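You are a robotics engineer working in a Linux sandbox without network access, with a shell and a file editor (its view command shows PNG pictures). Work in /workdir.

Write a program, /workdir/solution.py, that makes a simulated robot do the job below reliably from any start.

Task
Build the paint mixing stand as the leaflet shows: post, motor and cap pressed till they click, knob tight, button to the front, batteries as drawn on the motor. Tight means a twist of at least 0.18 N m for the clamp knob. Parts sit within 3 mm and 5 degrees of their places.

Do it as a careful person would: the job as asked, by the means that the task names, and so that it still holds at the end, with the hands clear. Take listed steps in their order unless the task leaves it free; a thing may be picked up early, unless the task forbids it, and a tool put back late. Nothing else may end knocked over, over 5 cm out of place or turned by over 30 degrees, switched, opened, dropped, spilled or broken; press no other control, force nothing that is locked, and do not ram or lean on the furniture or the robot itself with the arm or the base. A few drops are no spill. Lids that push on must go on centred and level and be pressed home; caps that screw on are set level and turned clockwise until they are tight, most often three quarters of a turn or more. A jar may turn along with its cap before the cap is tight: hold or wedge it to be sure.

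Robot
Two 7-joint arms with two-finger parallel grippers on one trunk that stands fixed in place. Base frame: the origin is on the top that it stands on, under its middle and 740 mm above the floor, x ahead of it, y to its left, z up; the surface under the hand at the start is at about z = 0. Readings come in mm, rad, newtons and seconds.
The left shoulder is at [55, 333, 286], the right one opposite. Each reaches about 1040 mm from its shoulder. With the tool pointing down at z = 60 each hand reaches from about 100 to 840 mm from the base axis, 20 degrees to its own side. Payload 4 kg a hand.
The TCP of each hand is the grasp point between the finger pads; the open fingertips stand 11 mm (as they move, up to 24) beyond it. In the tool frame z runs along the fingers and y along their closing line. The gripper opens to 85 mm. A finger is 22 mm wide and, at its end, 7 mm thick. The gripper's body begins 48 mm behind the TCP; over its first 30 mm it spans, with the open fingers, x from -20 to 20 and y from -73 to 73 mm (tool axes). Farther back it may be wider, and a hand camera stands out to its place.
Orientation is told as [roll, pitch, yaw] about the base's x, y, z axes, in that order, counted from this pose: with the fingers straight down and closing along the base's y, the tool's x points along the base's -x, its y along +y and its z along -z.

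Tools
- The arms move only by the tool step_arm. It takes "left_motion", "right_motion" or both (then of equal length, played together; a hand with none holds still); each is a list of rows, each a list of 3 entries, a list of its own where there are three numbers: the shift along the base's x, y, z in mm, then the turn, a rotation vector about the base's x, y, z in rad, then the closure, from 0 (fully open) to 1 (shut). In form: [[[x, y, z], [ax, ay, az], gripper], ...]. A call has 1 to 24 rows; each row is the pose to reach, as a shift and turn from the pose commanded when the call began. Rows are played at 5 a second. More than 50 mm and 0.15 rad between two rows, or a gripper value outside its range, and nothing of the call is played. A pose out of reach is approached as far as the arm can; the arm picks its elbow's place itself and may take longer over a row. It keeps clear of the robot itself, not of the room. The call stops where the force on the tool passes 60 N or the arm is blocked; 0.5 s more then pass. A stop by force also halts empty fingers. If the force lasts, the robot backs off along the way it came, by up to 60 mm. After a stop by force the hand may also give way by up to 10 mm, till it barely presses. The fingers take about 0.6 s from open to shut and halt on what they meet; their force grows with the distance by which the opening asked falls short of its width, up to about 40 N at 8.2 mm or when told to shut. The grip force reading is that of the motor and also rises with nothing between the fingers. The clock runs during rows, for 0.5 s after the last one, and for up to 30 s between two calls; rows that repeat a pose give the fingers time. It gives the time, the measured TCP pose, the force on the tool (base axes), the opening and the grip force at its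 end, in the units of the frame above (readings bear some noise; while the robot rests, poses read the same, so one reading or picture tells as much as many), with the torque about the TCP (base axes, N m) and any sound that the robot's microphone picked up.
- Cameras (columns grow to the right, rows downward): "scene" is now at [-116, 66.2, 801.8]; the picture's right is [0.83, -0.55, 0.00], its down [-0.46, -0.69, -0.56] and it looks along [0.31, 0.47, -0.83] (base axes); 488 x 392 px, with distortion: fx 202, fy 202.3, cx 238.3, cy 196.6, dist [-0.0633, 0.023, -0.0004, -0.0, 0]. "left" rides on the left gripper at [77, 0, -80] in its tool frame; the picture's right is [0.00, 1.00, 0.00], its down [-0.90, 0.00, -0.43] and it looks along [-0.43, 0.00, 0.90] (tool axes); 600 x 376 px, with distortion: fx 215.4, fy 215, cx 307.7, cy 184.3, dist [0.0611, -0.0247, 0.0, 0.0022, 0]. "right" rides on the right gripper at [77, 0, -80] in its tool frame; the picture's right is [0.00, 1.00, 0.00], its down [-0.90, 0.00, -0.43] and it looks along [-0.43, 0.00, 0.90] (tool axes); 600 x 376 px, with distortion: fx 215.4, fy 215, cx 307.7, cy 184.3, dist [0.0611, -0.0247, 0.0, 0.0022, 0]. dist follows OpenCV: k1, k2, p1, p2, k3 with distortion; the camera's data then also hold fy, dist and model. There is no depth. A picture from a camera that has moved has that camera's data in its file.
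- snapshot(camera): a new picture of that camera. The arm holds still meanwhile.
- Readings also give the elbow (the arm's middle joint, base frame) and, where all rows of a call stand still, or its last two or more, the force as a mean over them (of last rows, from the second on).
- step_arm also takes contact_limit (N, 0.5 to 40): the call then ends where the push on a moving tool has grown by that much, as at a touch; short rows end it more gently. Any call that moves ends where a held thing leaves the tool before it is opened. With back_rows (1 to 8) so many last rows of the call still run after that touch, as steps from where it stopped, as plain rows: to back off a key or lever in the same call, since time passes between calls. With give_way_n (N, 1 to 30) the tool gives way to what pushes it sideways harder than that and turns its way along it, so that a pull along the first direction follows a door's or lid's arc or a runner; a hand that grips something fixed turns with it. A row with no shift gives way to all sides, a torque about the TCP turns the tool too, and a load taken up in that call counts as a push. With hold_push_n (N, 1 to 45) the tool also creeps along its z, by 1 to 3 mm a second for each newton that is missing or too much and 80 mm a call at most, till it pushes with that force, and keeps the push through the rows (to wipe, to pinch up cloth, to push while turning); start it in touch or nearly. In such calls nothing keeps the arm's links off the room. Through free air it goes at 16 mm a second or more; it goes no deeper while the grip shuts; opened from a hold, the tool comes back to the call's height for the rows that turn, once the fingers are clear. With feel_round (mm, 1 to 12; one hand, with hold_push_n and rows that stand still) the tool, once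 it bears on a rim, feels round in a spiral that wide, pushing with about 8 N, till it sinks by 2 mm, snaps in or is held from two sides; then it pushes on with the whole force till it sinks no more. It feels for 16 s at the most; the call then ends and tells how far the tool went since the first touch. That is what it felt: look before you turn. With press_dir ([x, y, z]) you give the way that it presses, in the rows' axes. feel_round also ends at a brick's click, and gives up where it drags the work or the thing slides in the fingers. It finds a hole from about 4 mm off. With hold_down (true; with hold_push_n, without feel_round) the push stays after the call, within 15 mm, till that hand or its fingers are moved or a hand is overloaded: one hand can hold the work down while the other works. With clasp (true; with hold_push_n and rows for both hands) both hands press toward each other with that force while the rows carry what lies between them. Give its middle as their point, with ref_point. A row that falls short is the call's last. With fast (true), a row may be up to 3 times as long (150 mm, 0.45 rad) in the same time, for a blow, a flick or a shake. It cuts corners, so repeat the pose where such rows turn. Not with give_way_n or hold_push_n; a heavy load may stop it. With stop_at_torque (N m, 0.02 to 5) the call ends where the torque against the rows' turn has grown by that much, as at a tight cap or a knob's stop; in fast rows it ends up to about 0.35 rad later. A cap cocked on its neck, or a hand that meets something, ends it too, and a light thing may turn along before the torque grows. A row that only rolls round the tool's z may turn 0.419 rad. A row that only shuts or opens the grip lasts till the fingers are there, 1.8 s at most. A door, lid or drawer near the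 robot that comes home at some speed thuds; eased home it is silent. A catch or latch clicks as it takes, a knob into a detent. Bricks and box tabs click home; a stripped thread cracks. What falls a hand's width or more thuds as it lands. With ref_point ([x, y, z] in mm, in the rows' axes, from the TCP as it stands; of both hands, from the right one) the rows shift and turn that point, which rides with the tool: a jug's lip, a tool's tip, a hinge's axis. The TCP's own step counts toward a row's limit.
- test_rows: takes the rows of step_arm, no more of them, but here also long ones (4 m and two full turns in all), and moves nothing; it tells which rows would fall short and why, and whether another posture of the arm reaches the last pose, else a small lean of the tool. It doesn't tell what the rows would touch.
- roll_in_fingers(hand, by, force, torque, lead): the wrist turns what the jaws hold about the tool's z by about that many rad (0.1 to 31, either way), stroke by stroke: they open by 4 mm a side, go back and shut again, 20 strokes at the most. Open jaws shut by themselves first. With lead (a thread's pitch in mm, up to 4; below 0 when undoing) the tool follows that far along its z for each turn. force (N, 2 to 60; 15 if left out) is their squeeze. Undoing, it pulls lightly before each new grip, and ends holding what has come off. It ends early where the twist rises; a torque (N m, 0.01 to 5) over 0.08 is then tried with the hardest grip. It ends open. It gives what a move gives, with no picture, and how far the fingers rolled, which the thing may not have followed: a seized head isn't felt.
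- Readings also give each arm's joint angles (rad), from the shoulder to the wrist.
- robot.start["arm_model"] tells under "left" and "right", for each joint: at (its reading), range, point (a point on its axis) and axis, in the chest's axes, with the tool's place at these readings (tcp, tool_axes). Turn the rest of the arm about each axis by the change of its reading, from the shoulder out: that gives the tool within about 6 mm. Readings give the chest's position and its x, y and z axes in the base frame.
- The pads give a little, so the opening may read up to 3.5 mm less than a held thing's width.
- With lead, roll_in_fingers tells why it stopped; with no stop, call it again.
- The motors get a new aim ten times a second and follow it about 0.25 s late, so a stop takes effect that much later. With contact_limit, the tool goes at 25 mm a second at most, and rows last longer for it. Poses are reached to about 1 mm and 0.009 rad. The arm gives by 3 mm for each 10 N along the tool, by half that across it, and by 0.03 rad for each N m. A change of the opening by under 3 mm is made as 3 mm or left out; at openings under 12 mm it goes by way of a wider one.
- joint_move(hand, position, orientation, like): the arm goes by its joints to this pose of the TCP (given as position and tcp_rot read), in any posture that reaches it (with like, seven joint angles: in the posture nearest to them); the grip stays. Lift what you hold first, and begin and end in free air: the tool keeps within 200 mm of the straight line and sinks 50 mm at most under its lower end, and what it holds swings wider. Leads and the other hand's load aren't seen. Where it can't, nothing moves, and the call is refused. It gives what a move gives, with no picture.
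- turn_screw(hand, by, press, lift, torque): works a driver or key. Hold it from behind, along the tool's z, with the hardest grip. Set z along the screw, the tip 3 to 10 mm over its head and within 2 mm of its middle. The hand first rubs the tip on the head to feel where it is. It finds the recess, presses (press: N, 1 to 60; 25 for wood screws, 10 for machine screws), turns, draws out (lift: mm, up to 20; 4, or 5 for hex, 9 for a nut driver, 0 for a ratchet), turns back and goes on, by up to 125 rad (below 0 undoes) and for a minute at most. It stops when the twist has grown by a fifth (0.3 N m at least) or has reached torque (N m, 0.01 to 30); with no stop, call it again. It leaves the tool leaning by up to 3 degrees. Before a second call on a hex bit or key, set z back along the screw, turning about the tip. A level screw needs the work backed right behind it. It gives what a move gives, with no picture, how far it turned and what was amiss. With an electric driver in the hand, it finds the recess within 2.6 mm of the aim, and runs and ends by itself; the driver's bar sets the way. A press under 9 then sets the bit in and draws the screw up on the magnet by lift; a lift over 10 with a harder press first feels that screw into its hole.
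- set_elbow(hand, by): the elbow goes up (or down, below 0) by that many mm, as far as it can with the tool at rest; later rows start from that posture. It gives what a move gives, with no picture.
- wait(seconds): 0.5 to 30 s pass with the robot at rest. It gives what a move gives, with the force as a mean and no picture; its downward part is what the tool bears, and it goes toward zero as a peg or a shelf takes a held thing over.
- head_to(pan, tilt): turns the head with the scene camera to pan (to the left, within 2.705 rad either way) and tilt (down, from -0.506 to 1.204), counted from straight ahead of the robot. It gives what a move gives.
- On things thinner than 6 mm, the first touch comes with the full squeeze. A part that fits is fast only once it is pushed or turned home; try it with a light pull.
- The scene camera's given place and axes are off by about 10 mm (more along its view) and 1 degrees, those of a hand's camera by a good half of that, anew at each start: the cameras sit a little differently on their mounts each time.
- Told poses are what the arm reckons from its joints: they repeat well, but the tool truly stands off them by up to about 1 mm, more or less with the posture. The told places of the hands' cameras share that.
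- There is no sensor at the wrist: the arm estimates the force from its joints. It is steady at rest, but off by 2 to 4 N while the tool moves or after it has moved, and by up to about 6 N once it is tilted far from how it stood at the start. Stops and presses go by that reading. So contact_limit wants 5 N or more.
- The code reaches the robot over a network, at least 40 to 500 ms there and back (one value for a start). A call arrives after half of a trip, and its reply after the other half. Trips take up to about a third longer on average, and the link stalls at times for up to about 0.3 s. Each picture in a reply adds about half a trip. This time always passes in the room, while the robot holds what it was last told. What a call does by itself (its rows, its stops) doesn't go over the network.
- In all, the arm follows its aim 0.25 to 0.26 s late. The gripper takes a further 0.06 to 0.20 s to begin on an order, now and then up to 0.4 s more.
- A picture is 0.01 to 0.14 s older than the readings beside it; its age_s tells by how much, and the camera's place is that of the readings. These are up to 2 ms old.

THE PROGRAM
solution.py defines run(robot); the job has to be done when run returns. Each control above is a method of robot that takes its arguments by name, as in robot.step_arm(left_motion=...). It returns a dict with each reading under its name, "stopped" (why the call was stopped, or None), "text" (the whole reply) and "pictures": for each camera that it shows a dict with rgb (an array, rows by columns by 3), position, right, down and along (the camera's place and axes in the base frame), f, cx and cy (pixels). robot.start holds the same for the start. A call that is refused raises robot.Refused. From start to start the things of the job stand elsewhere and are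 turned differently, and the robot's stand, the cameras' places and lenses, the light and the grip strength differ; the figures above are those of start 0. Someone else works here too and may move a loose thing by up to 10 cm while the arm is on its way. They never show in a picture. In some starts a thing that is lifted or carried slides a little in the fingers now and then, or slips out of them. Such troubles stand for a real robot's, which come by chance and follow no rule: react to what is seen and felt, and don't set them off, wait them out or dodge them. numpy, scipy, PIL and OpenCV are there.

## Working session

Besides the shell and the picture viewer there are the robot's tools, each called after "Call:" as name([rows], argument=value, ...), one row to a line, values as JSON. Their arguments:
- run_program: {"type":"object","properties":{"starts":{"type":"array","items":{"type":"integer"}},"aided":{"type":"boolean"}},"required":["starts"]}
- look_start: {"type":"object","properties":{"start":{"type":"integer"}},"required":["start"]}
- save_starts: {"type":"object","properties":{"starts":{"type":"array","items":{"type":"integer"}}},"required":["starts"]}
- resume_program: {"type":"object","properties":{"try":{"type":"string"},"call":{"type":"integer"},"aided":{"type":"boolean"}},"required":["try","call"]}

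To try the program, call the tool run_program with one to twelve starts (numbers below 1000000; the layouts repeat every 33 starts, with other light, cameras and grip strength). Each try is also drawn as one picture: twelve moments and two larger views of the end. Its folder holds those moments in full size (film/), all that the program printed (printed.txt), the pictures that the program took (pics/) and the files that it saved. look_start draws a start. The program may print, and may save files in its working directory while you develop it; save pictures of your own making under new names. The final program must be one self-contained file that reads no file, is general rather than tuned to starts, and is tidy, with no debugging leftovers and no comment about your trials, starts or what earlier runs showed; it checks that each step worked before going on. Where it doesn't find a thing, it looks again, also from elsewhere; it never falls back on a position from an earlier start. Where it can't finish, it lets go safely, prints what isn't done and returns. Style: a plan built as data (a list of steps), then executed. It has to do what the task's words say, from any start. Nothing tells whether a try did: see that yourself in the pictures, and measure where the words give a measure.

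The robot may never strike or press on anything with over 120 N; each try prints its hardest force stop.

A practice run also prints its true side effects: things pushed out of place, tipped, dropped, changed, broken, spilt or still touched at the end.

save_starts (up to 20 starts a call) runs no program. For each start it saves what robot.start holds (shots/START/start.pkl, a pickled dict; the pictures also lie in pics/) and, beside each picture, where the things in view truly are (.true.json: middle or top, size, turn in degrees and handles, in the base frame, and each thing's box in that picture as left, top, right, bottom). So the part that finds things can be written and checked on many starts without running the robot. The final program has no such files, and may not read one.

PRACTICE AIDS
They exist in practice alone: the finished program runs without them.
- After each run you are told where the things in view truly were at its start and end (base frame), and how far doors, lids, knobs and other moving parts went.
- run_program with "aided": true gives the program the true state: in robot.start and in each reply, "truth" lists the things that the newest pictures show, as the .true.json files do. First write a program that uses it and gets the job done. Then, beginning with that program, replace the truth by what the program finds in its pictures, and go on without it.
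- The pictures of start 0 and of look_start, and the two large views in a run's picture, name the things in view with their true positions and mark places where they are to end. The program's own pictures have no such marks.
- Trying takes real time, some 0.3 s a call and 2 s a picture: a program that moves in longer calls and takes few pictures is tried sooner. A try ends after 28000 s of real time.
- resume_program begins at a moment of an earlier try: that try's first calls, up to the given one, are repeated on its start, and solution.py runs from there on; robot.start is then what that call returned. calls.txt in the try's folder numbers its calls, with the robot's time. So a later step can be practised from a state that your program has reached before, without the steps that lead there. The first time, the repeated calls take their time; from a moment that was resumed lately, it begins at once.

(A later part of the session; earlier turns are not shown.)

```bash
cd /workdir && cat src/a_geom.py src/b_body.py src/c_parts.py
```

```text
import collections
import contextlib
import copy
import functools
import itertools
import math
from dataclasses import dataclass, field
from typing import Callable

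import cv2
import numpy as np
from scipy import ndimage
from scipy.spatial import cKDTree
from scipy.spatial.transform import Rotation

# ----------------------------------------------------------------------------
# Poses: 4 x 4 matrices, millimetres
# ----------------------------------------------------------------------------

X, Y, Z = np.eye(3)
TOOL_DOWN = np.diag([-1.0, 1.0, -1.0])


def unit(v):
    return v / np.maximum(np.linalg.norm(v, axis=-1, keepdims=True), 1e-12)


def pose(position=(0, 0, 0), axes=None):
    T = np.eye(4)
    T[:3, 3] = position
    if axes is not None:
        T[:3, :3] = axes
    return T


def shift(x=0.0, y=0.0, z=0.0):
    return pose((x, y, z))


def turn(axis, degrees):
    return pose(axes=cv2.Rodrigues(np.asarray(axis, float) * math.radians(degrees))[0])


def nudge(v):
    """The pose of a shift v[:3] and a rotation vector v[3:]."""
    return pose(v[:3], cv2.Rodrigues(np.asarray(v[3:], float))[0])


def inverse(T):
    return pose(-T[:3, :3].T @ T[:3, 3], T[:3, :3].T)


def apply(T, points):
    return np.asarray(points, float) @ T[:3, :3].T + T[:3, 3]


def rotation_between(A, B):
    """The rotation vector, in base axes, that turns pose A into pose B."""
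    return Rotation.from_matrix(B[:3, :3] @ A[:3, :3].T).as_rotvec()


def gap(A, B):
    """How far two poses are apart: (mm, degrees)."""
    return (float(np.linalg.norm(A[:3, 3] - B[:3, 3])),
            math.degrees(np.linalg.norm(rotation_between(A, B))))


def blend(A, B, t):
    return pose(A[:3, 3] + t * (B[:3, 3] - A[:3, 3]),
                cv2.Rodrigues(rotation_between(A, B) * t)[0] @ A[:3, :3])


def heading(T):
    return math.degrees(math.atan2(T[1, 0], T[0, 0]))


def upright(T):
    """The same place and heading, without any lean."""
    return shift(*T[:3, 3]) @ turn(Z, heading(T))


def lean(T):
    """Degrees between a pose's z axis and the vertical."""
    return math.degrees(math.acos(np.clip(T[2, 2], -1, 1)))


# ----------------------------------------------------------------------------
# Shapes: solids lofted through rings of points
# ----------------------------------------------------------------------------

def rectangle(sx, sy, z, x=0.0, y=0.0):
    return np.array([[x + a * sx / 2, y + b * sy / 2, z] for a, b in ((1, -1), (1, 1), (-1, 1), (-1, -1))])


def circle(diameter, z, x=0.0, y=0.0, sides=24):
    a = np.arange(sides) * 2 * math.pi / sides
    r = diameter / 2 * (2 / (1 + math.cos(math.pi / sides)) if sides > 8 else 1)
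    return np.c_[x + r * np.cos(a), y + r * np.sin(a), np.full(sides, float(z))]


def hexalobe(diameter, depth, z, sides=36):
    a = np.arange(sides) * 2 * math.pi / sides
    r = diameter / 2 + depth * np.cos(6 * a)
    return np.c_[r * np.cos(a), r * np.sin(a), np.full(sides, float(z))]


def squircle(sx, sy, z, power, sides=24):
    a = np.arange(sides) * 2 * math.pi / sides
    xy = np.c_[np.cos(a), np.sin(a)]
    return np.c_[np.sign(xy) * np.abs(xy) ** (2 / power) * [sx / 2, sy / 2], np.full(sides, float(z))]


def slab(sx, sy, low, high, radius):
    """The rings of a box whose upper and lower edges are rounded."""
    arc = [(radius * (1 - math.cos(a)), radius * (1 - math.sin(a))) for a in np.radians([0, 30, 60, 90])]
    return ([rectangle(sx - 2 * inset, sy - 2 * inset, low + drop) for inset, drop in arc[::-1]]
            + [rectangle(sx - 2 * inset, sy - 2 * inset, high - drop) for inset, drop in arc])


class Shape:
    """Triangles with colours (to tell what hides what) and edges (to be matched to pictures)."""

    def __init__(self):
        self.triangles = np.zeros((0, 3, 3))
        self.colours = []
        self.ends = np.zeros((0, 2, 3))
        self.normals = np.zeros((0, 2, 3))
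        self.sharp = np.zeros(0, bool)

    def add_edge(self, a, b, n1, n2, sharp):
        self.ends = np.concatenate([self.ends, [[a, b]]])
        self.normals = np.concatenate([self.normals, [[n1, n2]]])
        self.sharp = np.append(self.sharp, sharp)

    def add_face(self, corners, colour):
        fan = [[corners[0], corners[k], corners[k + 1]] for k in range(1, len(corners) - 1)]
        self.triangles = np.concatenate([self.triangles, fan])
        self.colours += [colour] * len(fan)

    def loft(self, rings, colour, bottom=True, top=True, plain=()):
        """Joins rings that run anticlockwise, outside first from the bottom up.

        The colour is one name or one for each band. Rings listed in plain carry no edges."""
        n, bands = len(rings[0]), len(rings) - 1
        colours = [colour] * bands if isinstance(colour, str) else colour
        normals = []
        for low, high, paint in zip(rings, rings[1:], colours):
            low2, high2 = np.roll(low, -1, 0), np.roll(high, -1, 0)
            normals.append(unit(np.cross(high2 - low, high - low2)))
            for k in range(n):
                self.add_face([low[k], low2[k], high2[k], high[k]], paint)
                before, after = normals[-1][k - 1], normals[-1][k]
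                if abs(high[k][2] - low[k][2]) > 1e-6:
                    self.add_edge(low[k], high[k], before, after, before @ after < 0.8)
        if bottom:
            self.add_face(rings[0][::-1], colours[0])
        if top:
            self.add_face(rings[-1], colours[-1])
        sides = [np.tile(-Z if bottom else Z, (n, 1))] + normals + [np.tile(Z, (n, 1))]
        paints = [colours[0]] + list(colours) + [colours[-1]]
        for j, ring in enumerate(rings):
            if j not in plain:
                for k in range(n):
                    n1, n2 = sides[j][k], sides[j + 1][k]
                    self.add_edge(ring[k], ring[(k + 1) % n], n1, n2, n1 @ n2 < 0.8 or paints[j] != paints[j + 1])
        return self

    def outline(self, ring, normal):
        """An edge drawn on a face: the rim of a hole or of a mark."""
        for a, b in zip(ring, np.roll(ring, -1, 0)):
            self.add_edge(a, b, normal, normal, True)
        return self

    def join(self, other, T=np.eye(4)):
        self.triangles = np.concatenate([self.triangles, apply(T, other.triangles)])
        self.colours = self.colours + other.colours
        self.ends = np.concatenate([self.ends, apply(T, other.ends)])
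        self.normals = np.concatenate([self.normals, other.normals @ T[:3, :3].T])
        self.sharp = np.concatenate([self.sharp, other.sharp])
        return self


def hidden(eye, points, triangles, margin=0.6):
    """Which points have one of the triangles between them and the eye."""
    if len(triangles) == 0 or len(points) == 0:
        return np.zeros(len(points), bool)
    corners = triangles - eye
    normal = np.cross(corners[:, 1] - corners[:, 0], corners[:, 2] - corners[:, 0])
    depth = np.einsum('ij,ij->i', normal, corners[:, 0])
    facing = depth < -1e-9
    corners, normal, depth = corners[facing], normal[facing], depth[facing]
    rays = points - eye
    reach = np.linalg.norm(rays, axis=1, keepdims=True)
    rays = rays / reach
    inside = (rays @ normal.T) * (reach - margin) < depth
    for k in range(3):
        inside &= rays @ unit(np.cross(corners[:, k], corners[:, (k + 1) % 3])).T < 1e-7
    return inside.any(axis=1)


# ----------------------------------------------------------------------------
# Solids: plain bodies, to keep clear of
# ----------------------------------------------------------------------------

class Solid:
    """A prism with rounded corners that stands along the z axis of pose T."""

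    def __init__(self, sx, sy, low, high, x=0.0, y=0.0, corner=0.0, T=np.eye(4)):
        self.pose = T @ shift(x, y, (low + high) / 2)
        self.half = np.array([sx, sy, high - low]) / 2
        self.corner = corner

    def distance(self, points):
        q = np.abs((points - self.pose[:3, 3]) @ self.pose[:3, :3]) - self.half
        a, b, up = q[..., 0] + self.corner, q[..., 1] + self.corner, q[..., 2]
        side = np.hypot(np.maximum(a, 0), np.maximum(b, 0)) + np.minimum(np.maximum(a, b), 0) - self.corner
        return np.hypot(np.maximum(side, 0), np.maximum(up, 0)) + np.minimum(np.maximum(side, up), 0)

    def skin(self, spacing):
        """Points all over the surface."""
        lines = [np.linspace(-h, h, max(2, math.ceil(2 * h / spacing) + 1)) for h in self.half]
        grid = np.stack(np.meshgrid(*lines, indexing='ij'), -1).reshape(-1, 3)
        points = grid[(np.abs(grid) > self.half - 1e-6).any(1)]
        core = np.clip(points[:, :2], self.corner - self.half[:2], self.half[:2] - self.corner)
        out = points[:, :2] - core
        points[:, :2] = core + unit(out) * np.minimum(np.linalg.norm(out, axis=1, keepdims=True), self.corner)
        return apply(self.pose, points)


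def rod(diameter, low, high, x=0.0, y=0.0, T=np.eye(4)):
    return Solid(diameter, diameter, low, high, x, y, diameter / 2, T)


def distance_to(solids, points):
    return np.min([solid.distance(points) for solid in solids], axis=0)


class Cloud:
    """Points with margins, in small groups so that groups far from everything can be skipped."""

    def __init__(self, points, margins):
        self.points, self.margins = points, margins
        _, group = np.unique(np.floor(points / 36 + 0.5), axis=0, return_inverse=True)
        self.group = group.ravel()
        count = np.bincount(self.group)
        self.centres = np.stack([np.bincount(self.group, axis) / count for axis in points.T], 1)
        self.radii = np.zeros(len(count))
        np.maximum.at(self.radii, self.group, np.linalg.norm(points - self.centres[self.group], axis=1) + margins)

    def clearance(self, poses, distance, enough):
        """The least distance from these points, at each of the poses, to what distance() measures."""
        R, t = poses[:, :3, :3], poses[:, :3, 3]
        centres = self.centres @ R.transpose(0, 2, 1) + t[:, None]
        rough = distance(centres.reshape(-1, 3), enough + self.radii.max()).reshape(centres.shape[:2])
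        least = np.minimum((rough + self.radii).min(1), enough)
        at, point = np.nonzero(((rough - self.radii < enough) & (least > -5)[:, None])[:, self.group])
        points = np.einsum('nij,nj->ni', R[at], self.points[point]) + t[at]
        np.minimum.at(least, at, distance(points, enough + self.margins.max()) - self.margins[point])
        return least
# ----------------------------------------------------------------------------
# The robot's own body
# ----------------------------------------------------------------------------

FULL_OPENING = 85.0
WRIST_BEHIND = 309.5
LINK_RADIUS = 60.0


def fingertip(opening):
    """How far the fingertips stand beyond the TCP."""
    return math.sqrt(57.49 ** 2 - (opening / 2 - 5.7) ** 2) - 33


def finger_link(start, end, thick, wide):
    """A bar between two points of the tool's y-z plane."""
    dy, dz = np.subtract(end, start)
    T = shift(0, *start) @ turn(X, -math.degrees(math.atan2(dy, dz)))
    return Solid(wide, thick, -3, math.hypot(dy, dz) + 3, T=T)


@functools.lru_cache(maxsize=None)
def gripper(opening):
    """The gripper's solids in the tool frame: pads, links and body."""
    half, tip = opening / 2, fingertip(opening)
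    swing = math.radians(33.2) - math.atan2(half - 5.7, tip + 33)
    knuckle = np.array([30.6 + 31.7 * math.cos(swing), -83.5 + 31.7 * math.sin(swing)])
    heel, spur = np.array([half + 7, tip - 44]), np.array([half + 25.5, tip - 50])
    pads, links = [], []
    for side in (1, -1):
        pads += [Solid(22, 7, tip - 37.5, tip, y=side * (half + 3.5)),
                 Solid(15, 5.5, tip - 40, tip - 7, y=side * (half + 9.75))]
        bars = [((12.7, -77), heel, 12, 39), (heel, spur, 11, 27), (spur + (0, 2), knuckle, 13, 27),
                ((30.6, -83), knuckle, 12, 14)]
        links += [finger_link(np.multiply(a, (side, 1)), np.multiply(b, (side, 1)), *size) for a, b, *size in bars]
    body = [Solid(36, 56, -80, -48), Solid(64, 84, -99, -76, corner=25), rod(76, -200, -99),
            rod(92, -WRIST_BEHIND, -200), Solid(26, 34, -120, -80, x=-44), Solid(30, 36, -112, -82, x=81),
            Solid(40, 24, -128, -102, x=55), Solid(50, 94, -162, -140, x=60)]
    return pads, links, body


@functools.lru_cache(maxsize=None)
def gripper_cloud(opening):
    skins = [(solid.skin(spacing), margin)
             for solids, spacing, margin in zip(gripper(opening), (6, 11, 17), (0.0, 2.0, 6.0)) for solid in solids]
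    return Cloud(np.concatenate([skin for skin, _ in skins]),
                 np.concatenate([np.full(len(skin), margin) for skin, margin in skins]))


HAND_SPHERES = np.array([[0, 0, -5, 55], [0, 0, -70, 75], [75, 0, -100, 32], [50, 0, -150, 58], [0, 0, -150, 45],
                         [0, 0, -205, 52], [0, 0, -260, 52]], float)

TRUNK = ([rod(100, 0, 235, 60, y) for y in (330, -330)]
         + [rod(112, 0, 60), Solid(190, 66, 60, 112, x=-38, corner=15),
            Solid(56, 44, 0, 700, T=shift(-10, 0, 100) @ turn(Y, -7)), rod(190, 730, 880, x=-100)])
SHOULDERS = [rod(146, 235, 340, 60, y) for y in (330, -330)]
# ----------------------------------------------------------------------------
# The kit: each part in its own frame, z up from its foot, the front towards -y
# ----------------------------------------------------------------------------

@dataclass(eq=False)
class Grip:
    """Where the tool stands, in a part's frame, to hold it across a width."""
    tool: np.ndarray
    width: float
    fits: bool
    cost: float


def grips(width, point, depth, yaws, pitches, fits_up_to=180, cost=0.0):
    """Grips that reach depth past a point, from above or pitched about the closing line.

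    Those pitched by fits_up_to degrees at most are good for fitting the part, the others only for moving it."""
    return [Grip(shift(*point) @ turn(Z, yaw) @ turn(Y, pitch) @ pose(axes=TOOL_DOWN)
                 @ shift(z=depth - 8 * abs(math.sin(math.radians(2 * pitch))) - fingertip(width)),
                 width, abs(pitch) <= fits_up_to, cost)
            for yaw in yaws for pitch in pitches]


def end_grips(width, floor, pitches, past=math.inf, fits=True, cost=0.0, T=np.eye(4)):
    """Grips on a round end: the fingers come down to z = floor and reach so far past the axis at most."""
    found = []
    for pitch in pitches:
        cos, sin = math.cos(math.radians(pitch)), abs(math.sin(math.radians(pitch)))
        short = max(min(11 * cos, 4.5 * cos / max(sin, 0.01)), 22 * cos - past)
        tip = shift(np.sign(pitch) * (short - 11 * cos), 0, floor + 11 * sin)
        found.append(Grip(T @ tip @ turn(Y, pitch) @ pose(axes=TOOL_DOWN) @ shift(z=-fingertip(width)), width, fits, cost))
    return found


def both_ways(*pitches):
    return sorted({sign * pitch for pitch in pitches for sign in (1, -1)})


@dataclass(eq=False)
class Kind:
    """A kind of part. Its twin is a turn that keeps its outline but changes the colour in its telltale.

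    It is laid out in one of its rests; after a fall it may also lie in one of its odd rests.
    Its guises are the shapes in which it may show at one pose: a knurled part is handled as a round one."""
    name: str
    shape: Shape
    solids: list
    rests: list = field(default_factory=lambda: [np.eye(4)])
    symmetry: int = 1
    grips: list = field(default_factory=list)
    squeeze: float = 20.0
    level: bool = False
    twin: np.ndarray = None
    telltale: Solid = None
    guises: list = None
    odd_rests: list = field(default_factory=list)

    def __post_init__(self):
        self.guises = self.guises or [self.shape]
        self.spins = np.array([turn(Z, 360 * k / self.symmetry) for k in range(self.symmetry)])
        self.skin = np.concatenate([solid.skin(7) for solid in self.solids])
        self.cloud = Cloud(self.skin, np.zeros(len(self.skin)))
        self.middle = (self.skin.min(0) + self.skin.max(0)) / 2
        self.radius = float(np.linalg.norm(self.skin - self.middle, axis=1).max())
        self.rests = [self.on_table(rest) for rest in self.rests + self.odd_rests]
        self.grips = [grip for grip in self.grips if self.room_in(grip) > 0.5]

    def on_table(self, R):
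        """The part turned by R, its middle over the origin and its lowest point at z = 0."""
        x, y, _ = apply(R, self.middle)
        return shift(-x, -y, -apply(R, self.shape.triangles)[..., 2].min()) @ R

    def room_in(self, grip):
        """How far the part stays from all of the gripper but its pads."""
        _, links, body = gripper(round(grip.width))
        return distance_to(links + body, apply(inverse(grip.tool), self.skin)).min()


ROUND = 24
UPRIGHT, END_OVER_END = np.eye(4), shift(z=50) @ turn(X, 180)


def base_kind():
    shape = Shape().loft(slab(183, 109.6, 1, 17.9, 2.8), 'slate')
    shape.loft([rectangle(32.5, 32.5, 18, -60), rectangle(32.5, 32.5, 47.8, -60), rectangle(20.6, 20.6, 47.8, -60),
                rectangle(20.6, 20.6, 18.1, -60)], 'slate', bottom=False, top=False, plain=(3,))
    shape.loft([circle(61.9, 18, 40), circle(61.9, 25.8, 40), circle(53.5, 25.8, 40), circle(53.5, 18.1, 40)],
               'slate', bottom=False, top=False)
    kind = Kind('base', shape, [Solid(185, 112, 0, 18), Solid(33, 33, 18, 48, x=-60), rod(61, 18, 26, x=40)])
    kind.rests = [UPRIGHT]
    return kind


def post_kind():
    sizes = [(20, 0), (20, 105.8), (32.2, 105.8), (32.2, 109.8), (14.3, 109.8), (14.3, 121), (11, 123.2)]
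    shape = Shape().loft([rectangle(side, side, z) for side, z in sizes], 'steel')
    shape.loft([circle(5.7, 123.2, sides=12), circle(5.7, 136, sides=12)], 'steel', bottom=False)
    solids = [Solid(20, 20, 0, 106), Solid(32.2, 32.2, 106, 110), Solid(14.4, 14.4, 110, 123), rod(6, 123, 136)]
    return Kind('post', shape, solids, [UPRIGHT, turn(X, 86.7)], 4,
                grips(14.4, (0, 0, 116), 4.5, [0], [0]) + grips(14.4, (0, 0, 116), 4.5, [0], both_ways(12, 24), cost=0.4)
                + grips(20, (0, 0, 70), 12, [0], both_ways(45, 57, 70), cost=0.5)
                + grips(20, (0, 0, 78), 8.5, [0], both_ways(80, 90, 105, 120), cost=0.5))


def beaker_kind():
    shape = Shape().loft([circle(49.6, 0), circle(58.2, 78.2), circle(56, 78.2), circle(51, 35)],
                         'green', top=False, plain=(2, 3))
    shape.add_face(circle(51, 35), 'paint')
    return Kind('beaker', shape, [rod(55, 0, 40), rod(58.7, 40, 78)], [UPRIGHT], ROUND,
                grips(57.2, (0, 0, 64), 12, [0], both_ways(0, 15, 30, 45)), squeeze=2.6, level=True)


def arm_kind():
    shape = Shape().loft([rectangle(140.2, 41.2, 0), rectangle(140.2, 41.2, 14.1)], 'slate')
    shape.outline(rectangle(15.1, 15.1, 14.1, -50.5), Z)
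    shape.loft([circle(27, 14.1, 49.5), circle(27, 20.3, 49.5)], 'slate', bottom=False)
    shape.outline(circle(17.5, 20.3, 49.5), Z)
    holds = [grip for x in (0, -18, 18, -36, 36, -54, 54) for grip in grips(
        41.7, (x, 0, 7), 4.3, [0, 180], both_ways(0, 15, 30, 45), 180 if -20 < x < 20 else -1, abs(x) / 40)]
    return Kind('arm', shape, [Solid(140, 41.5, 0, 14.3), rod(27, 14.3, 20.5, x=49.5)], [UPRIGHT], 1, holds)


def knob_kind():
    def shape(lobes):
        foot = Shape().loft([circle(25.5, 0), circle(25.5, 5.7)], 'black', top=False, plain=(1,))
        sizes = ((30.4, 5.7), (30.4, 16), (28.9, 17.3), (25.4, 17.9))
        return foot.loft([hexalobe(diameter, lobes, z) for diameter, z in sizes], 'black')

    holds = end_grips(30.2, 6.5, [0]) + end_grips(30.2, 3, both_ways(15, 30, 45), 13, fits=False)
    holds += end_grips(30.2, 3, both_ways(0, 22, 45), 13, fits=False, T=shift(z=19) @ turn(X, 180))
    holds += grips(30.2, (0, 0, 11), 9, [0], both_ways(90), fits_up_to=0)
    return Kind('knob', shape(0), [rod(31, 0, 19)], [UPRIGHT], ROUND, holds, odd_rests=[turn(X, 180), turn(X, 90)],
                guises=[Shape().join(shape(0.72), turn(Z, yaw)) for yaw in range(0, 60, 12)])


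def whisk_kind():
    shape = Shape().loft([circle(22.9, 117.9), circle(22.9, 130.3), circle(21, 131.3)], 'white')
    shape.loft([circle(5, 131.3, sides=12), circle(5, 141.5, sides=12)], 'steel', bottom=False, plain=(0,))
    shape.loft([circle(diameter, z, sides=12) for diameter, z in ((9.1, 42), (9.1, 48.5), (5, 48.5), (5, 117.9))],
               'white', top=False, plain=(2, 3))
    return Kind('whisk', shape, [rod(14, 0, 118), rod(23, 118, 131), rod(6, 131, 142)], [turn(X, 88)], ROUND,
                end_grips(23, 120.5, [0]) + end_grips(23, 119.7, both_ways(12, 24))
                + end_grips(23, 119.5, both_ways(45, 57), 9.7, cost=0.5)
                + grips(23, (0, 0, 124), 9.5, [0], both_ways(90), fits_up_to=0)
                + grips(23, (0, 0, 122), 11, [0], both_ways(115), fits_up_to=0))


def motor_kind():
    shape = Shape().loft([circle(36.1, 0), circle(36.4, 33.3), squircle(40.8, 27.2, 63.9, 8)], 'white',
                         top=False, plain=(1, 2)).outline(circle(27.7, 0), -Z)
    shape.loft([rectangle(41.7, 25.7, 63.9), rectangle(41.7, 25.7, 93.1)], 'slate')
    shape.loft([rectangle(36.2, 20.2, 93.1), rectangle(36.2, 20.2, 102.1)], 'slate', bottom=False)
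    front = turn(X, 90)
    shape.add_face(apply(front, rectangle(36.6, 25.4, 13.5, y=79.4)), 'print')
    shape.join(Shape().loft([circle(11.5, z, y=47.5, sides=12) for z in (15, 19)], 'orange', bottom=False, plain=(0,)), front)
    solids = [rod(36, 0, 40), Solid(40, 33, 40, 64, corner=12), Solid(42, 26, 64, 94), Solid(37.4, 22, 94, 102)]
    holds = (grips(42, (0, 0, 80), 10, [90, -90], both_ways(0, 15, 30), fits_up_to=0)
             + grips(42, (0, 0, 77), 11, [90, -90], both_ways(45, 57, 70), fits_up_to=0)
             + grips(42, (0, 0, 77), 7, [90, -90], both_ways(85, 100, 115, 130), fits_up_to=0)
             + grips(26, (0, 0, 80), 10, [0, 180], both_ways(45, 60, 90, 120), fits_up_to=0, cost=0.3)
             + grips(36.2, (0, 0, 17), 12, [0, 90, 180, -90], both_ways(70, 95, 120, 145), fits_up_to=0, cost=0.3))
    return Kind('motor', shape, solids, [UPRIGHT, turn(X, 99.2), turn(X, 93) @ turn(Z, 180)], 1, holds,
                twin=turn(Z, 180), telltale=Solid(30, 2, 69, 90, y=13),
                odd_rests=[turn(X, 87.5) @ turn(Z, side) for side in (90, -90)])


def battery_kind():
    shape = Shape().loft([circle(13.5, z, sides=16) for z in (0, 34.1, 47.8)], ['teal', 'red'], False, False)
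    shape.add_face(circle(13.5, 0, sides=16)[::-1], 'steel')
    shape.add_face(circle(13.5, 47.8, sides=16), 'steel')
    holds = grips(13.7, (0, 0, 25), 5.3, [0], both_ways(90), fits_up_to=0)
    for T in (UPRIGHT, END_OVER_END):
        holds += end_grips(13.7, 40, both_ways(0, 15), T=T) + end_grips(13.7, 39.5, both_ways(28), cost=0.4, T=T)
        holds += end_grips(13.7, 30, both_ways(15, 30), fits=False, T=T)
        holds += end_grips(13.7, 22, both_ways(45, 60), 5.3, fits=False, T=T)
    return Kind('battery', shape, [rod(13.8, 0, 50)], [UPRIGHT, turn(X, 90)], ROUND, holds,
                twin=END_OVER_END, telltale=rod(15, 36, 45), odd_rests=[turn(X, 180)])


def cap_kind():
    shape = Shape().loft([rectangle(42.1, 25.7, 0), rectangle(42.1, 25.7, 24)], 'slate')
    holds = []
    for width, yaw, cost in ((26, 0, 0.0), (42, 90, 0.2)):
        holds += grips(width, (0, 0, 15), 7, [yaw], both_ways(0, 15, 30), fits_up_to=0, cost=cost)
        holds += grips(width, (0, 0, 12), 9, [yaw], both_ways(45, 135), fits_up_to=0, cost=cost)
        holds += grips(width, (0, 0, 12), 6, [yaw], both_ways(90) + [180], fits_up_to=0, cost=cost)
    return Kind('cap', shape, [Solid(42, 26, 0, 24.5)], [UPRIGHT], 2, holds,
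                odd_rests=[turn(X, 180), turn(X, 90), turn(Y, 90)])


def holder_kind():
    shape = Shape().loft([rectangle(140, 60, 0), rectangle(140, 60, 23.2)], 'wood')
    shape.loft([circle(28.2, 23.2, 47.1), circle(28.2, 147.5, 47.1)], 'white', bottom=False)
    return Kind('holder', shape, [Solid(140, 60, 0, 23.6), rod(28, 23.6, 148, x=47)])


def leaflet_kind():
    board = shift(y=-96.3) @ turn(X, 60)
    shape = Shape().outline(apply(board, rectangle(421.5, 305.6, 0, y=152.8)), board[:3, 2])
    shape.add_face(apply(board, rectangle(421.5, 20, 0, y=10)), 'white')
    shape.add_face(apply(board, rectangle(421.5, 285.6, 0, y=162.8)), 'print')
    return Kind('leaflet', shape, [Solid(421, 306, -5, 0, y=153, T=board), Solid(421, 193, 0, 5),
                                   Solid(300, 150, -70, 0, y=125, T=board)])


BASE, POST, BEAKER, ARM, KNOB = base_kind(), post_kind(), beaker_kind(), arm_kind(), knob_kind()
WHISK, MOTOR, BATTERY, CAP, HOLDER = whisk_kind(), motor_kind(), battery_kind(), cap_kind(), holder_kind()
LEAFLET = leaflet_kind()

IN_HOLDER = {WHISK: [shift(47.1, 0, 30)], BATTERY: [shift(x, 0, 6) @ END_OVER_END for x in (-5, -47)]}
```

```bash
cd /workdir && cat src/d_view.py src/e_kin.py src/f_world.py
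```

```text
# ----------------------------------------------------------------------------
# Pictures, and fitting shapes to their edges
# ----------------------------------------------------------------------------

CAMERA_MOUNT = pose((77, 0, -80), np.array(
    [[0, -math.cos(0.445), -math.sin(0.445)], [1, 0, 0], [0, -math.sin(0.445), math.cos(0.445)]]))
BALL = unit(np.array(list(itertools.product((-1, -0.4, 0.4, 1), repeat=3))))


class View:
    """One picture of a hand's camera, with its lens and the robot as it stood."""

    def __init__(self, picture, side, tool, opening, spheres):
        self.smooth = cv2.GaussianBlur(np.asarray(picture['rgb'], np.float32), (0, 0), 0.6)
        self.focal = np.array([picture['f'], picture.get('fy', picture['f'])], float)
        self.centre = np.array([picture['cx'], picture['cy']], float)
        self.dist = np.array(picture.get('dist', np.zeros(5)), float)
        self.camera = tool @ CAMERA_MOUNT
        self.side, self.tool, self.opening, self.spheres = side, tool, opening, spheres
        self.blocked = np.zeros(self.smooth.shape[:2], bool)
        self.paints = None

    def mount(self, correction, margin):
        """Corrects the camera's pose, and blocks out the robot with a margin in mm."""
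        self.camera = self.tool @ CAMERA_MOUNT @ correction
        pads, links, body = gripper(round(min(self.opening, FULL_OPENING)))
        hulls = [apply(self.tool, solid.skin(12))[:, None] + margin * BALL[::3] for solid in pads + links + body[:2]]
        self.blocked = self.cover(hulls + [sphere[:3] + (sphere[3] + margin) * BALL for sphere in self.spheres])
        return self

    def block_out(self, hulls):
        """Gives up the pixels in and round convex bodies."""
        self.blocked = self.blocked | ndimage.binary_dilation(self.cover(hulls), iterations=5)

    def cover(self, hulls):
        """The pixels in which convex bodies show, each given by points."""
        mask = np.zeros(self.smooth.shape[:2], np.uint8)
        for hull in hulls:
            local = apply(inverse(self.camera), hull.reshape(-1, 3))
            local = local[local[:, 2] > 5]
            if len(local) > 2:
                cv2.fillConvexPoly(mask, cv2.convexHull(np.rint(self.pixels(local)).astype(np.int32)), 1)
        return mask > 0

    def pixels(self, local):
        """Pixels of points given in the camera's own frame."""
        depth = np.maximum(local[..., 2], 1.0)
        x, y = local[..., 0] / depth, local[..., 1] / depth
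        r = np.minimum(x * x + y * y, 3.2)
        k1, k2, p1, p2, k3 = self.dist
        gain = 1 + r * (k1 + r * (k2 + r * k3))
        a, b = np.clip(x, -2, 2), np.clip(y, -2, 2)
        u = x * gain + 2 * p1 * a * b + p2 * (r + 2 * a * a)
        v = y * gain + p1 * (r + 2 * b * b) + 2 * p2 * a * b
        return np.stack([u, v], -1) * self.focal + self.centre

    def project(self, points, camera=None):
        """Pixels of base-frame points, and whether each lies in the clear part of the picture."""
        local = apply(inverse(self.camera if camera is None else camera), points)
        uv = self.pixels(local)
        height, width = self.blocked.shape
        u, v = np.rint(uv[..., 0]).astype(int), np.rint(uv[..., 1]).astype(int)
        seen = (local[..., 2] > 15) & (u > 2) & (u < width - 3) & (v > 2) & (v < height - 3)
        seen &= ~self.blocked[np.clip(v, 0, height - 1), np.clip(u, 0, width - 1)]
        return uv, seen

    def sample(self, image, uv):
        flat = np.asarray(uv, np.float32).reshape(-1, 2)
        padded = np.pad(flat, ((0, -len(flat) % 512), (0, 0))).reshape(-1, 512, 2)
        values = cv2.remap(image, padded, None, cv2.INTER_LINEAR, borderMode=cv2.BORDER_REPLICATE)
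        return values.reshape((-1,) + image.shape[2:])[:len(flat)].reshape(uv.shape[:-1] + image.shape[2:])


@dataclass
class Marks:
    """Points on the visible edges of a shape, each with the picture's edges found across it."""
    edge: np.ndarray
    along: np.ndarray
    points: np.ndarray
    normal: np.ndarray
    found: np.ndarray
    strength: np.ndarray
    weight: np.ndarray


def mark_edges(view, camera, shape, T, reach, screens=None, spacing=5.0):
    """Looks for picture edges within reach pixels of the shape's edges at pose T."""
    to_camera = inverse(camera) @ T
    eye = inverse(to_camera)[:3, 3]
    facing = np.einsum('ekj,ej->ek', shape.normals, eye - shape.ends.mean(1)) > 0
    shown = np.flatnonzero(np.where(shape.sharp, facing.any(1), facing[:, 0] != facing[:, 1]))
    ends = view.pixels(apply(to_camera, shape.ends[shown]))
    length = np.minimum(np.linalg.norm(ends[:, 1] - ends[:, 0], axis=1), 400)
    count = np.where(length > 1.2, np.maximum(1, np.rint(length / spacing)), 0).astype(int)
    edge = np.repeat(shown, count)
    along = (np.arange(len(edge)) - np.repeat(np.cumsum(count) - count, count) + 0.5) / np.repeat(count, count)
    span = np.repeat(length / np.maximum(count, 1), count)
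    direction = shape.ends[edge, 1] - shape.ends[edge, 0]
    points = shape.ends[edge, 0] + along[:, None] * direction
    uv, keep = view.project(apply(T, points), camera)
    keep[keep] = ~hidden(eye, points[keep], shape.triangles)
    if screens is not None:
        keep[keep] = ~hidden(camera[:3, 3], apply(T, points[keep]), screens, margin=1.5)
    if not keep.any():
        return None
    edge, along, points, uv, span, direction = (a[keep] for a in (edge, along, points, uv, span, direction))
    tangent = unit(view.pixels(apply(to_camera, points + 0.1 * unit(direction))) - uv)
    normal = tangent[:, ::-1] * [1, -1]

    offsets = np.arange(-math.ceil(reach) - 1.5, math.ceil(reach) + 1.6, 0.5)
    sideways = np.linspace(-0.4, 0.4, 5)[None, :, None] * span[:, None, None] * tangent[:, None]
    grid = uv[:, None, None] + sideways[:, :, None] + offsets[None, None, :, None] * normal[:, None, None]
    profile = view.sample(view.smooth, grid).mean(1)
    slope = np.linalg.norm(profile[:, 2:] - profile[:, :-2], axis=2)
    left, middle, right = slope[:, :-2], slope[:, 1:-1], slope[:, 2:]
    peak = np.where((middle >= left) & (middle > right), middle, 0)
    place = offsets[2:-2] + 0.25 * (left - right) / np.minimum(left - 2 * middle + right, -1e-6)
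    best = np.argsort(-peak, axis=1)[:, :4]
    found = np.take_along_axis(place, best, 1) + np.einsum('ij,ij->i', uv, normal)[:, None]

    between = uv[None] - uv[:, None]
    across = np.abs(np.einsum('ijk,ik->ij', between, normal))
    crowded = ((np.abs(np.einsum('ijk,ik->ij', between, tangent)) < 0.6 * spacing)
               & (np.abs(tangent @ tangent.T) > 0.9) & (across > 0.7) & (across < 2.6) & (edge[None] != edge[:, None])
               & (np.abs(np.einsum('ijk,ik->ij', between, tangent)) < 3 * across))
    weight = np.minimum(span / spacing, 1.0) * np.where(crowded.any(1), 0.15, 1.0)
    return Marks(edge, along, points, normal, found, np.take_along_axis(peak, best, 1), weight)


def match(marks, uv, spread):
    """For marks now lying at uv: the offset to the likeliest picture edge, and how far to trust it."""
    offset = marks.found - np.einsum('ij,ij->i', uv, marks.normal)[:, None]
    clear = marks.strength ** 2 / (marks.strength ** 2 + 5.0 ** 2)
    likely = clear * (marks.strength + 1e-6) ** 0.3 * np.exp(-0.5 * (offset / spread) ** 2)
    pick = np.argmax(likely, axis=1)[:, None]
    offset, clear = np.take_along_axis(offset, pick, 1)[:, 0], np.take_along_axis(clear, pick, 1)[:, 0]
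    return offset, clear * np.exp(-0.5 * (offset / spread) ** 2)


class Unknown:
    """A pose to be found: thought to be T, give or take sigma (mm, degrees) along and about the axes of a frame on it."""

    def __init__(self, T, sigma, frame=np.eye(4)):
        self.origin, self.back = T @ frame, inverse(frame)
        self.scale = np.r_[sigma[:3], np.radians(sigma[3:])].astype(float)
        self.x = np.zeros(6)

    @property
    def frame(self):
        return self.origin @ nudge(self.x * self.scale)

    @property
    def pose(self):
        return self.frame @ self.back


def chained(unknowns, start=np.eye(4)):
    return functools.reduce(np.matmul, [unknown.pose for unknown in unknowns], start)


@dataclass
class Sighting:
    """A shape in a view. Its pose is that of the places, one upon the other, seen from the carrier.

    The errors are unknown moves of the camera."""
    view: View
    shape: Shape
    places: tuple
    screens: np.ndarray = None
    errors: tuple = ()
    carrier: np.ndarray = field(default_factory=lambda: np.eye(4))
    marks: Marks = None
    support: float = 0.0
    count: float = 0.0

    @property
    def camera(self):
        return chained(self.errors, self.view.camera)

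    def linearise(self, spread):
        """The marks' offsets from the picture's edges, their weights, and their slopes for each unknown."""
        marks, from_carrier = self.marks, inverse(self.camera) @ self.carrier
        local = apply(chained(self.places, from_carrier), marks.points)
        uv = self.view.pixels(local)
        across = np.einsum('ikj,ij->ik', self.view.pixels(local[:, None] + 0.01 * np.eye(3)) - uv[:, None],
                           marks.normal) / 0.01
        slopes = []
        for k, place in enumerate(self.places):
            frame = chained(self.places[:k], from_carrier) @ place.frame
            slopes.append(np.c_[across @ frame[:3, :3], np.cross(local - frame[:3, 3], across) @ frame[:3, :3]] * place.scale)
        slopes += [-np.c_[across, np.cross(local, across)] * error.scale for error in self.errors]
        offset, trust = match(marks, uv, spread)
        self.support, self.count = marks.weight @ match(marks, uv, 0.8)[1], marks.weight.sum()
        return offset, marks.weight * trust / max(spread, 0.6) ** 2, np.concatenate(slopes, 1)


def adjust(sightings, reaches):
    """Moves the unknowns till the shapes' edges lie on those of the pictures. Returns the share that do."""
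    unknowns = list(dict.fromkeys(u for s in sightings for u in s.places + s.errors))
    for reach in reaches:
        for s in sightings:
            s.marks = mark_edges(s.view, s.camera, s.shape, chained(s.places, s.carrier), reach, s.screens)
            s.support = s.count = 0.0
        for spread in np.geomspace(0.7 * reach, 0.3 * reach, 4):
            information, pull = np.eye(6 * len(unknowns)), -np.concatenate([u.x for u in unknowns])
            for s in (s for s in sightings if s.marks):
                offset, weight, slope = s.linearise(spread)
                index = np.concatenate([6 * unknowns.index(u) + np.arange(6) for u in s.places + s.errors])
                information[np.ix_(index, index)] += slope.T @ (slope * weight[:, None])
                pull[index] += slope.T @ (weight * offset)
            for unknown, step in zip(unknowns, np.linalg.solve(information, pull).reshape(-1, 6)):
                unknown.x = unknown.x + step
    return sum(s.support for s in sightings) / max(sum(s.count for s in sightings), 1e-6)
# ----------------------------------------------------------------------------
# The arms' kinematics
# ----------------------------------------------------------------------------

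class Chain:
    """One arm's joints, for many postures at a time."""

    def __init__(self, model, chest):
        self.at = np.array(model['at'], float)
        self.low, self.high = np.array(model['range'], float).T
        self.points = apply(chest, model['point'])
        self.axes = unit(np.array(model['axis'], float)) @ chest[:3, :3].T
        axes = Rotation.from_matrix(np.array(model['tool_axes'], float).T).as_matrix()
        self.tool = chest @ pose(model['tcp'], axes)
        self.cross = np.array([np.cross(np.eye(3), axis) for axis in self.axes])
        self.shoulder = self.points[1]

    def forward(self, q):
        """The tool's poses, and each joint's point and axis."""
        R, t = np.tile(np.eye(3), (len(q), 1, 1)), np.zeros((len(q), 3))
        points, axes = [], []
        for angle, point, axis, K in zip((q - self.at).T, self.points, self.axes, self.cross):
            points.append(R @ point + t)
            axes.append(R @ axis)
            R = R @ (np.eye(3) + np.sin(angle)[:, None, None] * K + (1 - np.cos(angle))[:, None, None] * (K @ K))
            t = points[-1] - R @ point
        T = np.tile(np.eye(4), (len(q), 1, 1))
        T[:, :3, :3], T[:, :3, 3] = R @ self.tool[:3, :3], R @ self.tool[:3, 3] + t
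        return T, np.stack(points, 1), np.stack(axes, 1)

    def solve(self, goals, q, rounds=4):
        """The postures nearest to q that reach the goals, and whether they do."""
        for k in range(rounds + 1):
            T, points, axes = self.forward(q)
            twist = Rotation.from_matrix(goals[:, :3, :3] @ T[:, :3, :3].transpose(0, 2, 1)).as_rotvec()
            error = np.c_[(goals[:, :3, 3] - T[:, :3, 3]) / 300, twist]
            if k == rounds:
                return q, np.linalg.norm(error, axis=1) < 6e-3
            J = np.concatenate([np.cross(axes, T[:, None, :3, 3] - points) / 300, axes], 2)
            step = (J @ np.linalg.solve(J.transpose(0, 2, 1) @ J + 2e-4 * np.eye(6), error[..., None]))[..., 0]
            q = q + step / np.maximum(1, np.abs(step).max(1, keepdims=True) / 0.5)

    def postures(self, goals):
        """Elbow-up postures that reach the goals, and whether they do."""
        wrist = wrist_of(goals) - self.shoulder
        upper, fore = (np.linalg.norm(self.points[k + 2] - self.points[k]) for k in (1, 3))
        far = np.linalg.norm(wrist, axis=1)
        q = np.zeros((len(goals), 7))
        q[:, 3] = np.arccos(np.clip((far ** 2 - upper ** 2 - fore ** 2) / (2 * upper * fore), -0.99, 0.99))
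        q[:, 1] = np.arccos(wrist[:, 2] / far) - np.arctan2(fore * np.sin(q[:, 3]), upper + fore * np.cos(q[:, 3]))
        q[:, 0] = np.arctan2(wrist[:, 1], wrist[:, 0]) * np.sign(self.axes[0][2])
        _, _, axes = self.forward(q)
        forearm = axes[:, 4] * np.sign(self.axes[6] @ self.tool[:3, 2])
        q[:, 5] = np.arccos(np.clip(np.einsum('ij,ij->i', forearm, goals[:, :3, 2]), -1, 1))
        q[:, 4] = angle_about(axes[:, 4], axes[:, 5], np.cross(forearm, goals[:, :3, 2]))
        T, _, axes = self.forward(q)
        q[:, 6] = angle_about(axes[:, 6], T[:, :3, 0], goals[:, :3, 0])
        q, reached = self.solve(goals, q)
        q[:, 6] = (q[:, 6] + math.pi) % (2 * math.pi) - math.pi
        return q, reached

    def slack(self, q):
        """How far each posture is from its nearest joint stop, or from a stretched elbow or wrist."""
        room = np.minimum(q - self.low, self.high - q)
        room[:, 3] = np.minimum(3 * room[:, 3], q[:, 3] - 0.3)
        room[:, 5] = 2 * np.minimum(room[:, 5], q[:, 5])
        room[:, 6] *= 0.8
        return room.min(1)

    def links(self, q):
        """Centres of spheres that cover the upper arm and the forearm."""
        _, points, _ = self.forward(q)
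        shoulder, elbow, wrist = (points[:, [k]] for k in (1, 3, 5))
        share = np.linspace(0, 1, 7)[1:, None]
        return np.concatenate([shoulder + share * (elbow - shoulder), elbow + share * (wrist - elbow)], 1)

    def spheres(self, q, with_hand=True):
        """Rows of centre and radius that cover the arm in one posture."""
        links = self.links(q[None])[0]
        hand = apply(self.forward(q[None])[0][0], HAND_SPHERES[:, :3])
        arm = np.c_[links, np.full(len(links), LINK_RADIUS)]
        return np.r_[arm, np.c_[hand, HAND_SPHERES[:, 3]]] if with_hand else arm


def wrist_of(tools):
    return tools[..., :3, 3] - tools[..., :3, 2] * WRIST_BEHIND


def angle_about(axis, a, b):
    return np.arctan2(np.einsum('ij,ij->i', axis, np.cross(a, b)), np.einsum('ij,ij->i', a, b))


def tool_pose(position, yaw=0.0, pitch=0.0, roll=0.0):
    return shift(*position) @ turn(Z, yaw) @ turn(Y, pitch) @ turn(X, roll) @ pose(axes=TOOL_DOWN)
# ----------------------------------------------------------------------------
# What stands on the table
# ----------------------------------------------------------------------------

CELL = 10.0
GRID_LOW, GRID_HIGH = np.array([-80.0, -520.0]), np.array([720.0, 800.0])
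TALLEST = 275.0


@dataclass
class Joint:
    """How a fitted thing sits on its parent: at a seat, with some play (mm, degrees) about a pivot of its own."""
    parent: 'Thing'
    seat: np.ndarray
    pivot: np.ndarray
    play: tuple


@dataclass(eq=False)
class Thing:
    kind: Kind
    pose: np.ndarray
    fitted: bool = False
    joint: Joint = None

    @property
    def middle(self):
        return apply(self.pose, self.kind.middle)

    def hulls(self):
        return [apply(self.pose, solid.skin(10)) for solid in self.kind.solids]


class Clutter:
    """All that is not part of the kit, as a height over each cell of the table."""

    def __init__(self, heights, bare):
        self.heights, self.bare = heights, bare
        levels = (np.arange(45) + 0.5) * CELL
        filled = levels < heights[..., None]
        away = ndimage.distance_transform_edt(~filled) - 0.5 if filled.any() else np.full(filled.shape, 99.0)
        self.field = (away * CELL).astype(np.float32)

    @staticmethod
    def cells():
        lines = [np.arange(low + CELL / 2, high, CELL) for low, high in zip(GRID_LOW, GRID_HIGH)]
        return np.stack(np.meshgrid(*lines, indexing='ij'), -1)

    @classmethod
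    def unknown(cls):
        shape = cls.cells().shape[:2]
        return cls(np.full(shape, TALLEST), np.zeros(shape, bool))

    def distance(self, points):
        index = (points - np.r_[GRID_LOW, 0]) / CELL - 0.5
        above = np.maximum(points[:, 2] - CELL * self.field.shape[2], 0)
        return ndimage.map_coordinates(self.field, index.T, order=1, mode='nearest') + above


@dataclass
class World:
    things: list
    clutter: Clutter
    spheres: np.ndarray = field(default_factory=lambda: np.zeros((0, 4)))

    def without(self, *gone):
        return World([thing for thing in self.things if thing not in gone], self.clutter, self.spheres)

    def plus(self, *more):
        return World(self.things + list(more), self.clutter, self.spheres)

    def among(self, spheres):
        return World(self.things, self.clutter, spheres)

    def distance(self, points, enough, trunk=TRUNK + SHOULDERS):
        """How far points are from everything, exact up to enough; the table's height is known best."""
        least = np.minimum(self.clutter.distance(points), 2.5 * points[:, 2])
        bodies = [(thing.middle, thing.kind.radius, thing.pose, thing.kind.solids) for thing in self.things]
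        bodies += [(solid.pose[:3, 3], np.linalg.norm(solid.half), np.eye(4), [solid]) for solid in trunk]
        square = np.einsum('ij,ij->i', points, points)
        for middle, radius, T, solids in bodies:
            near = np.flatnonzero(square - 2 * points @ middle + middle @ middle < (radius + enough) ** 2)
            if len(near):
                least[near] = np.minimum(least[near], distance_to(solids, apply(inverse(T), points[near])))
        for *middle, radius in self.spheres:
            away = np.sqrt(np.maximum(square - 2 * points @ middle + np.dot(middle, middle), 0))
            least = np.minimum(least, away - radius)
        return least

    def free_spots(self, count):
        """Places on the bare table that lie farthest from all things, and apart from each other."""
        cells = Clutter.cells()
        room = ndimage.distance_transform_edt(self.clutter.bare) * CELL
        points = np.c_[cells.reshape(-1, 2), np.zeros(room.size)]
        for thing in self.things:
            outline = apply(thing.pose, thing.kind.skin)[::3, :2]
            room = np.minimum(room, cKDTree(outline).query(points[:, :2])[0].reshape(room.shape))
        room = np.minimum(room, distance_to(TRUNK, points + 20 * Z).reshape(room.shape) - 25)
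        merit = np.where(room > 38, np.minimum(room, 100) - 0.15 * np.abs(cells[..., 0] - 270), -np.inf)
        merit[(cells[..., 0] < 130) | (cells[..., 0] > 480) | (cells[..., 1] < -220)] = -np.inf
        spots = []
        while len(spots) < count and np.isfinite(merit.max()):
            best = np.unravel_index(np.argmax(merit), merit.shape)
            spots.append(cells[best])
            merit[np.linalg.norm(cells - cells[best], axis=-1) < 70] = -np.inf
        return spots
```

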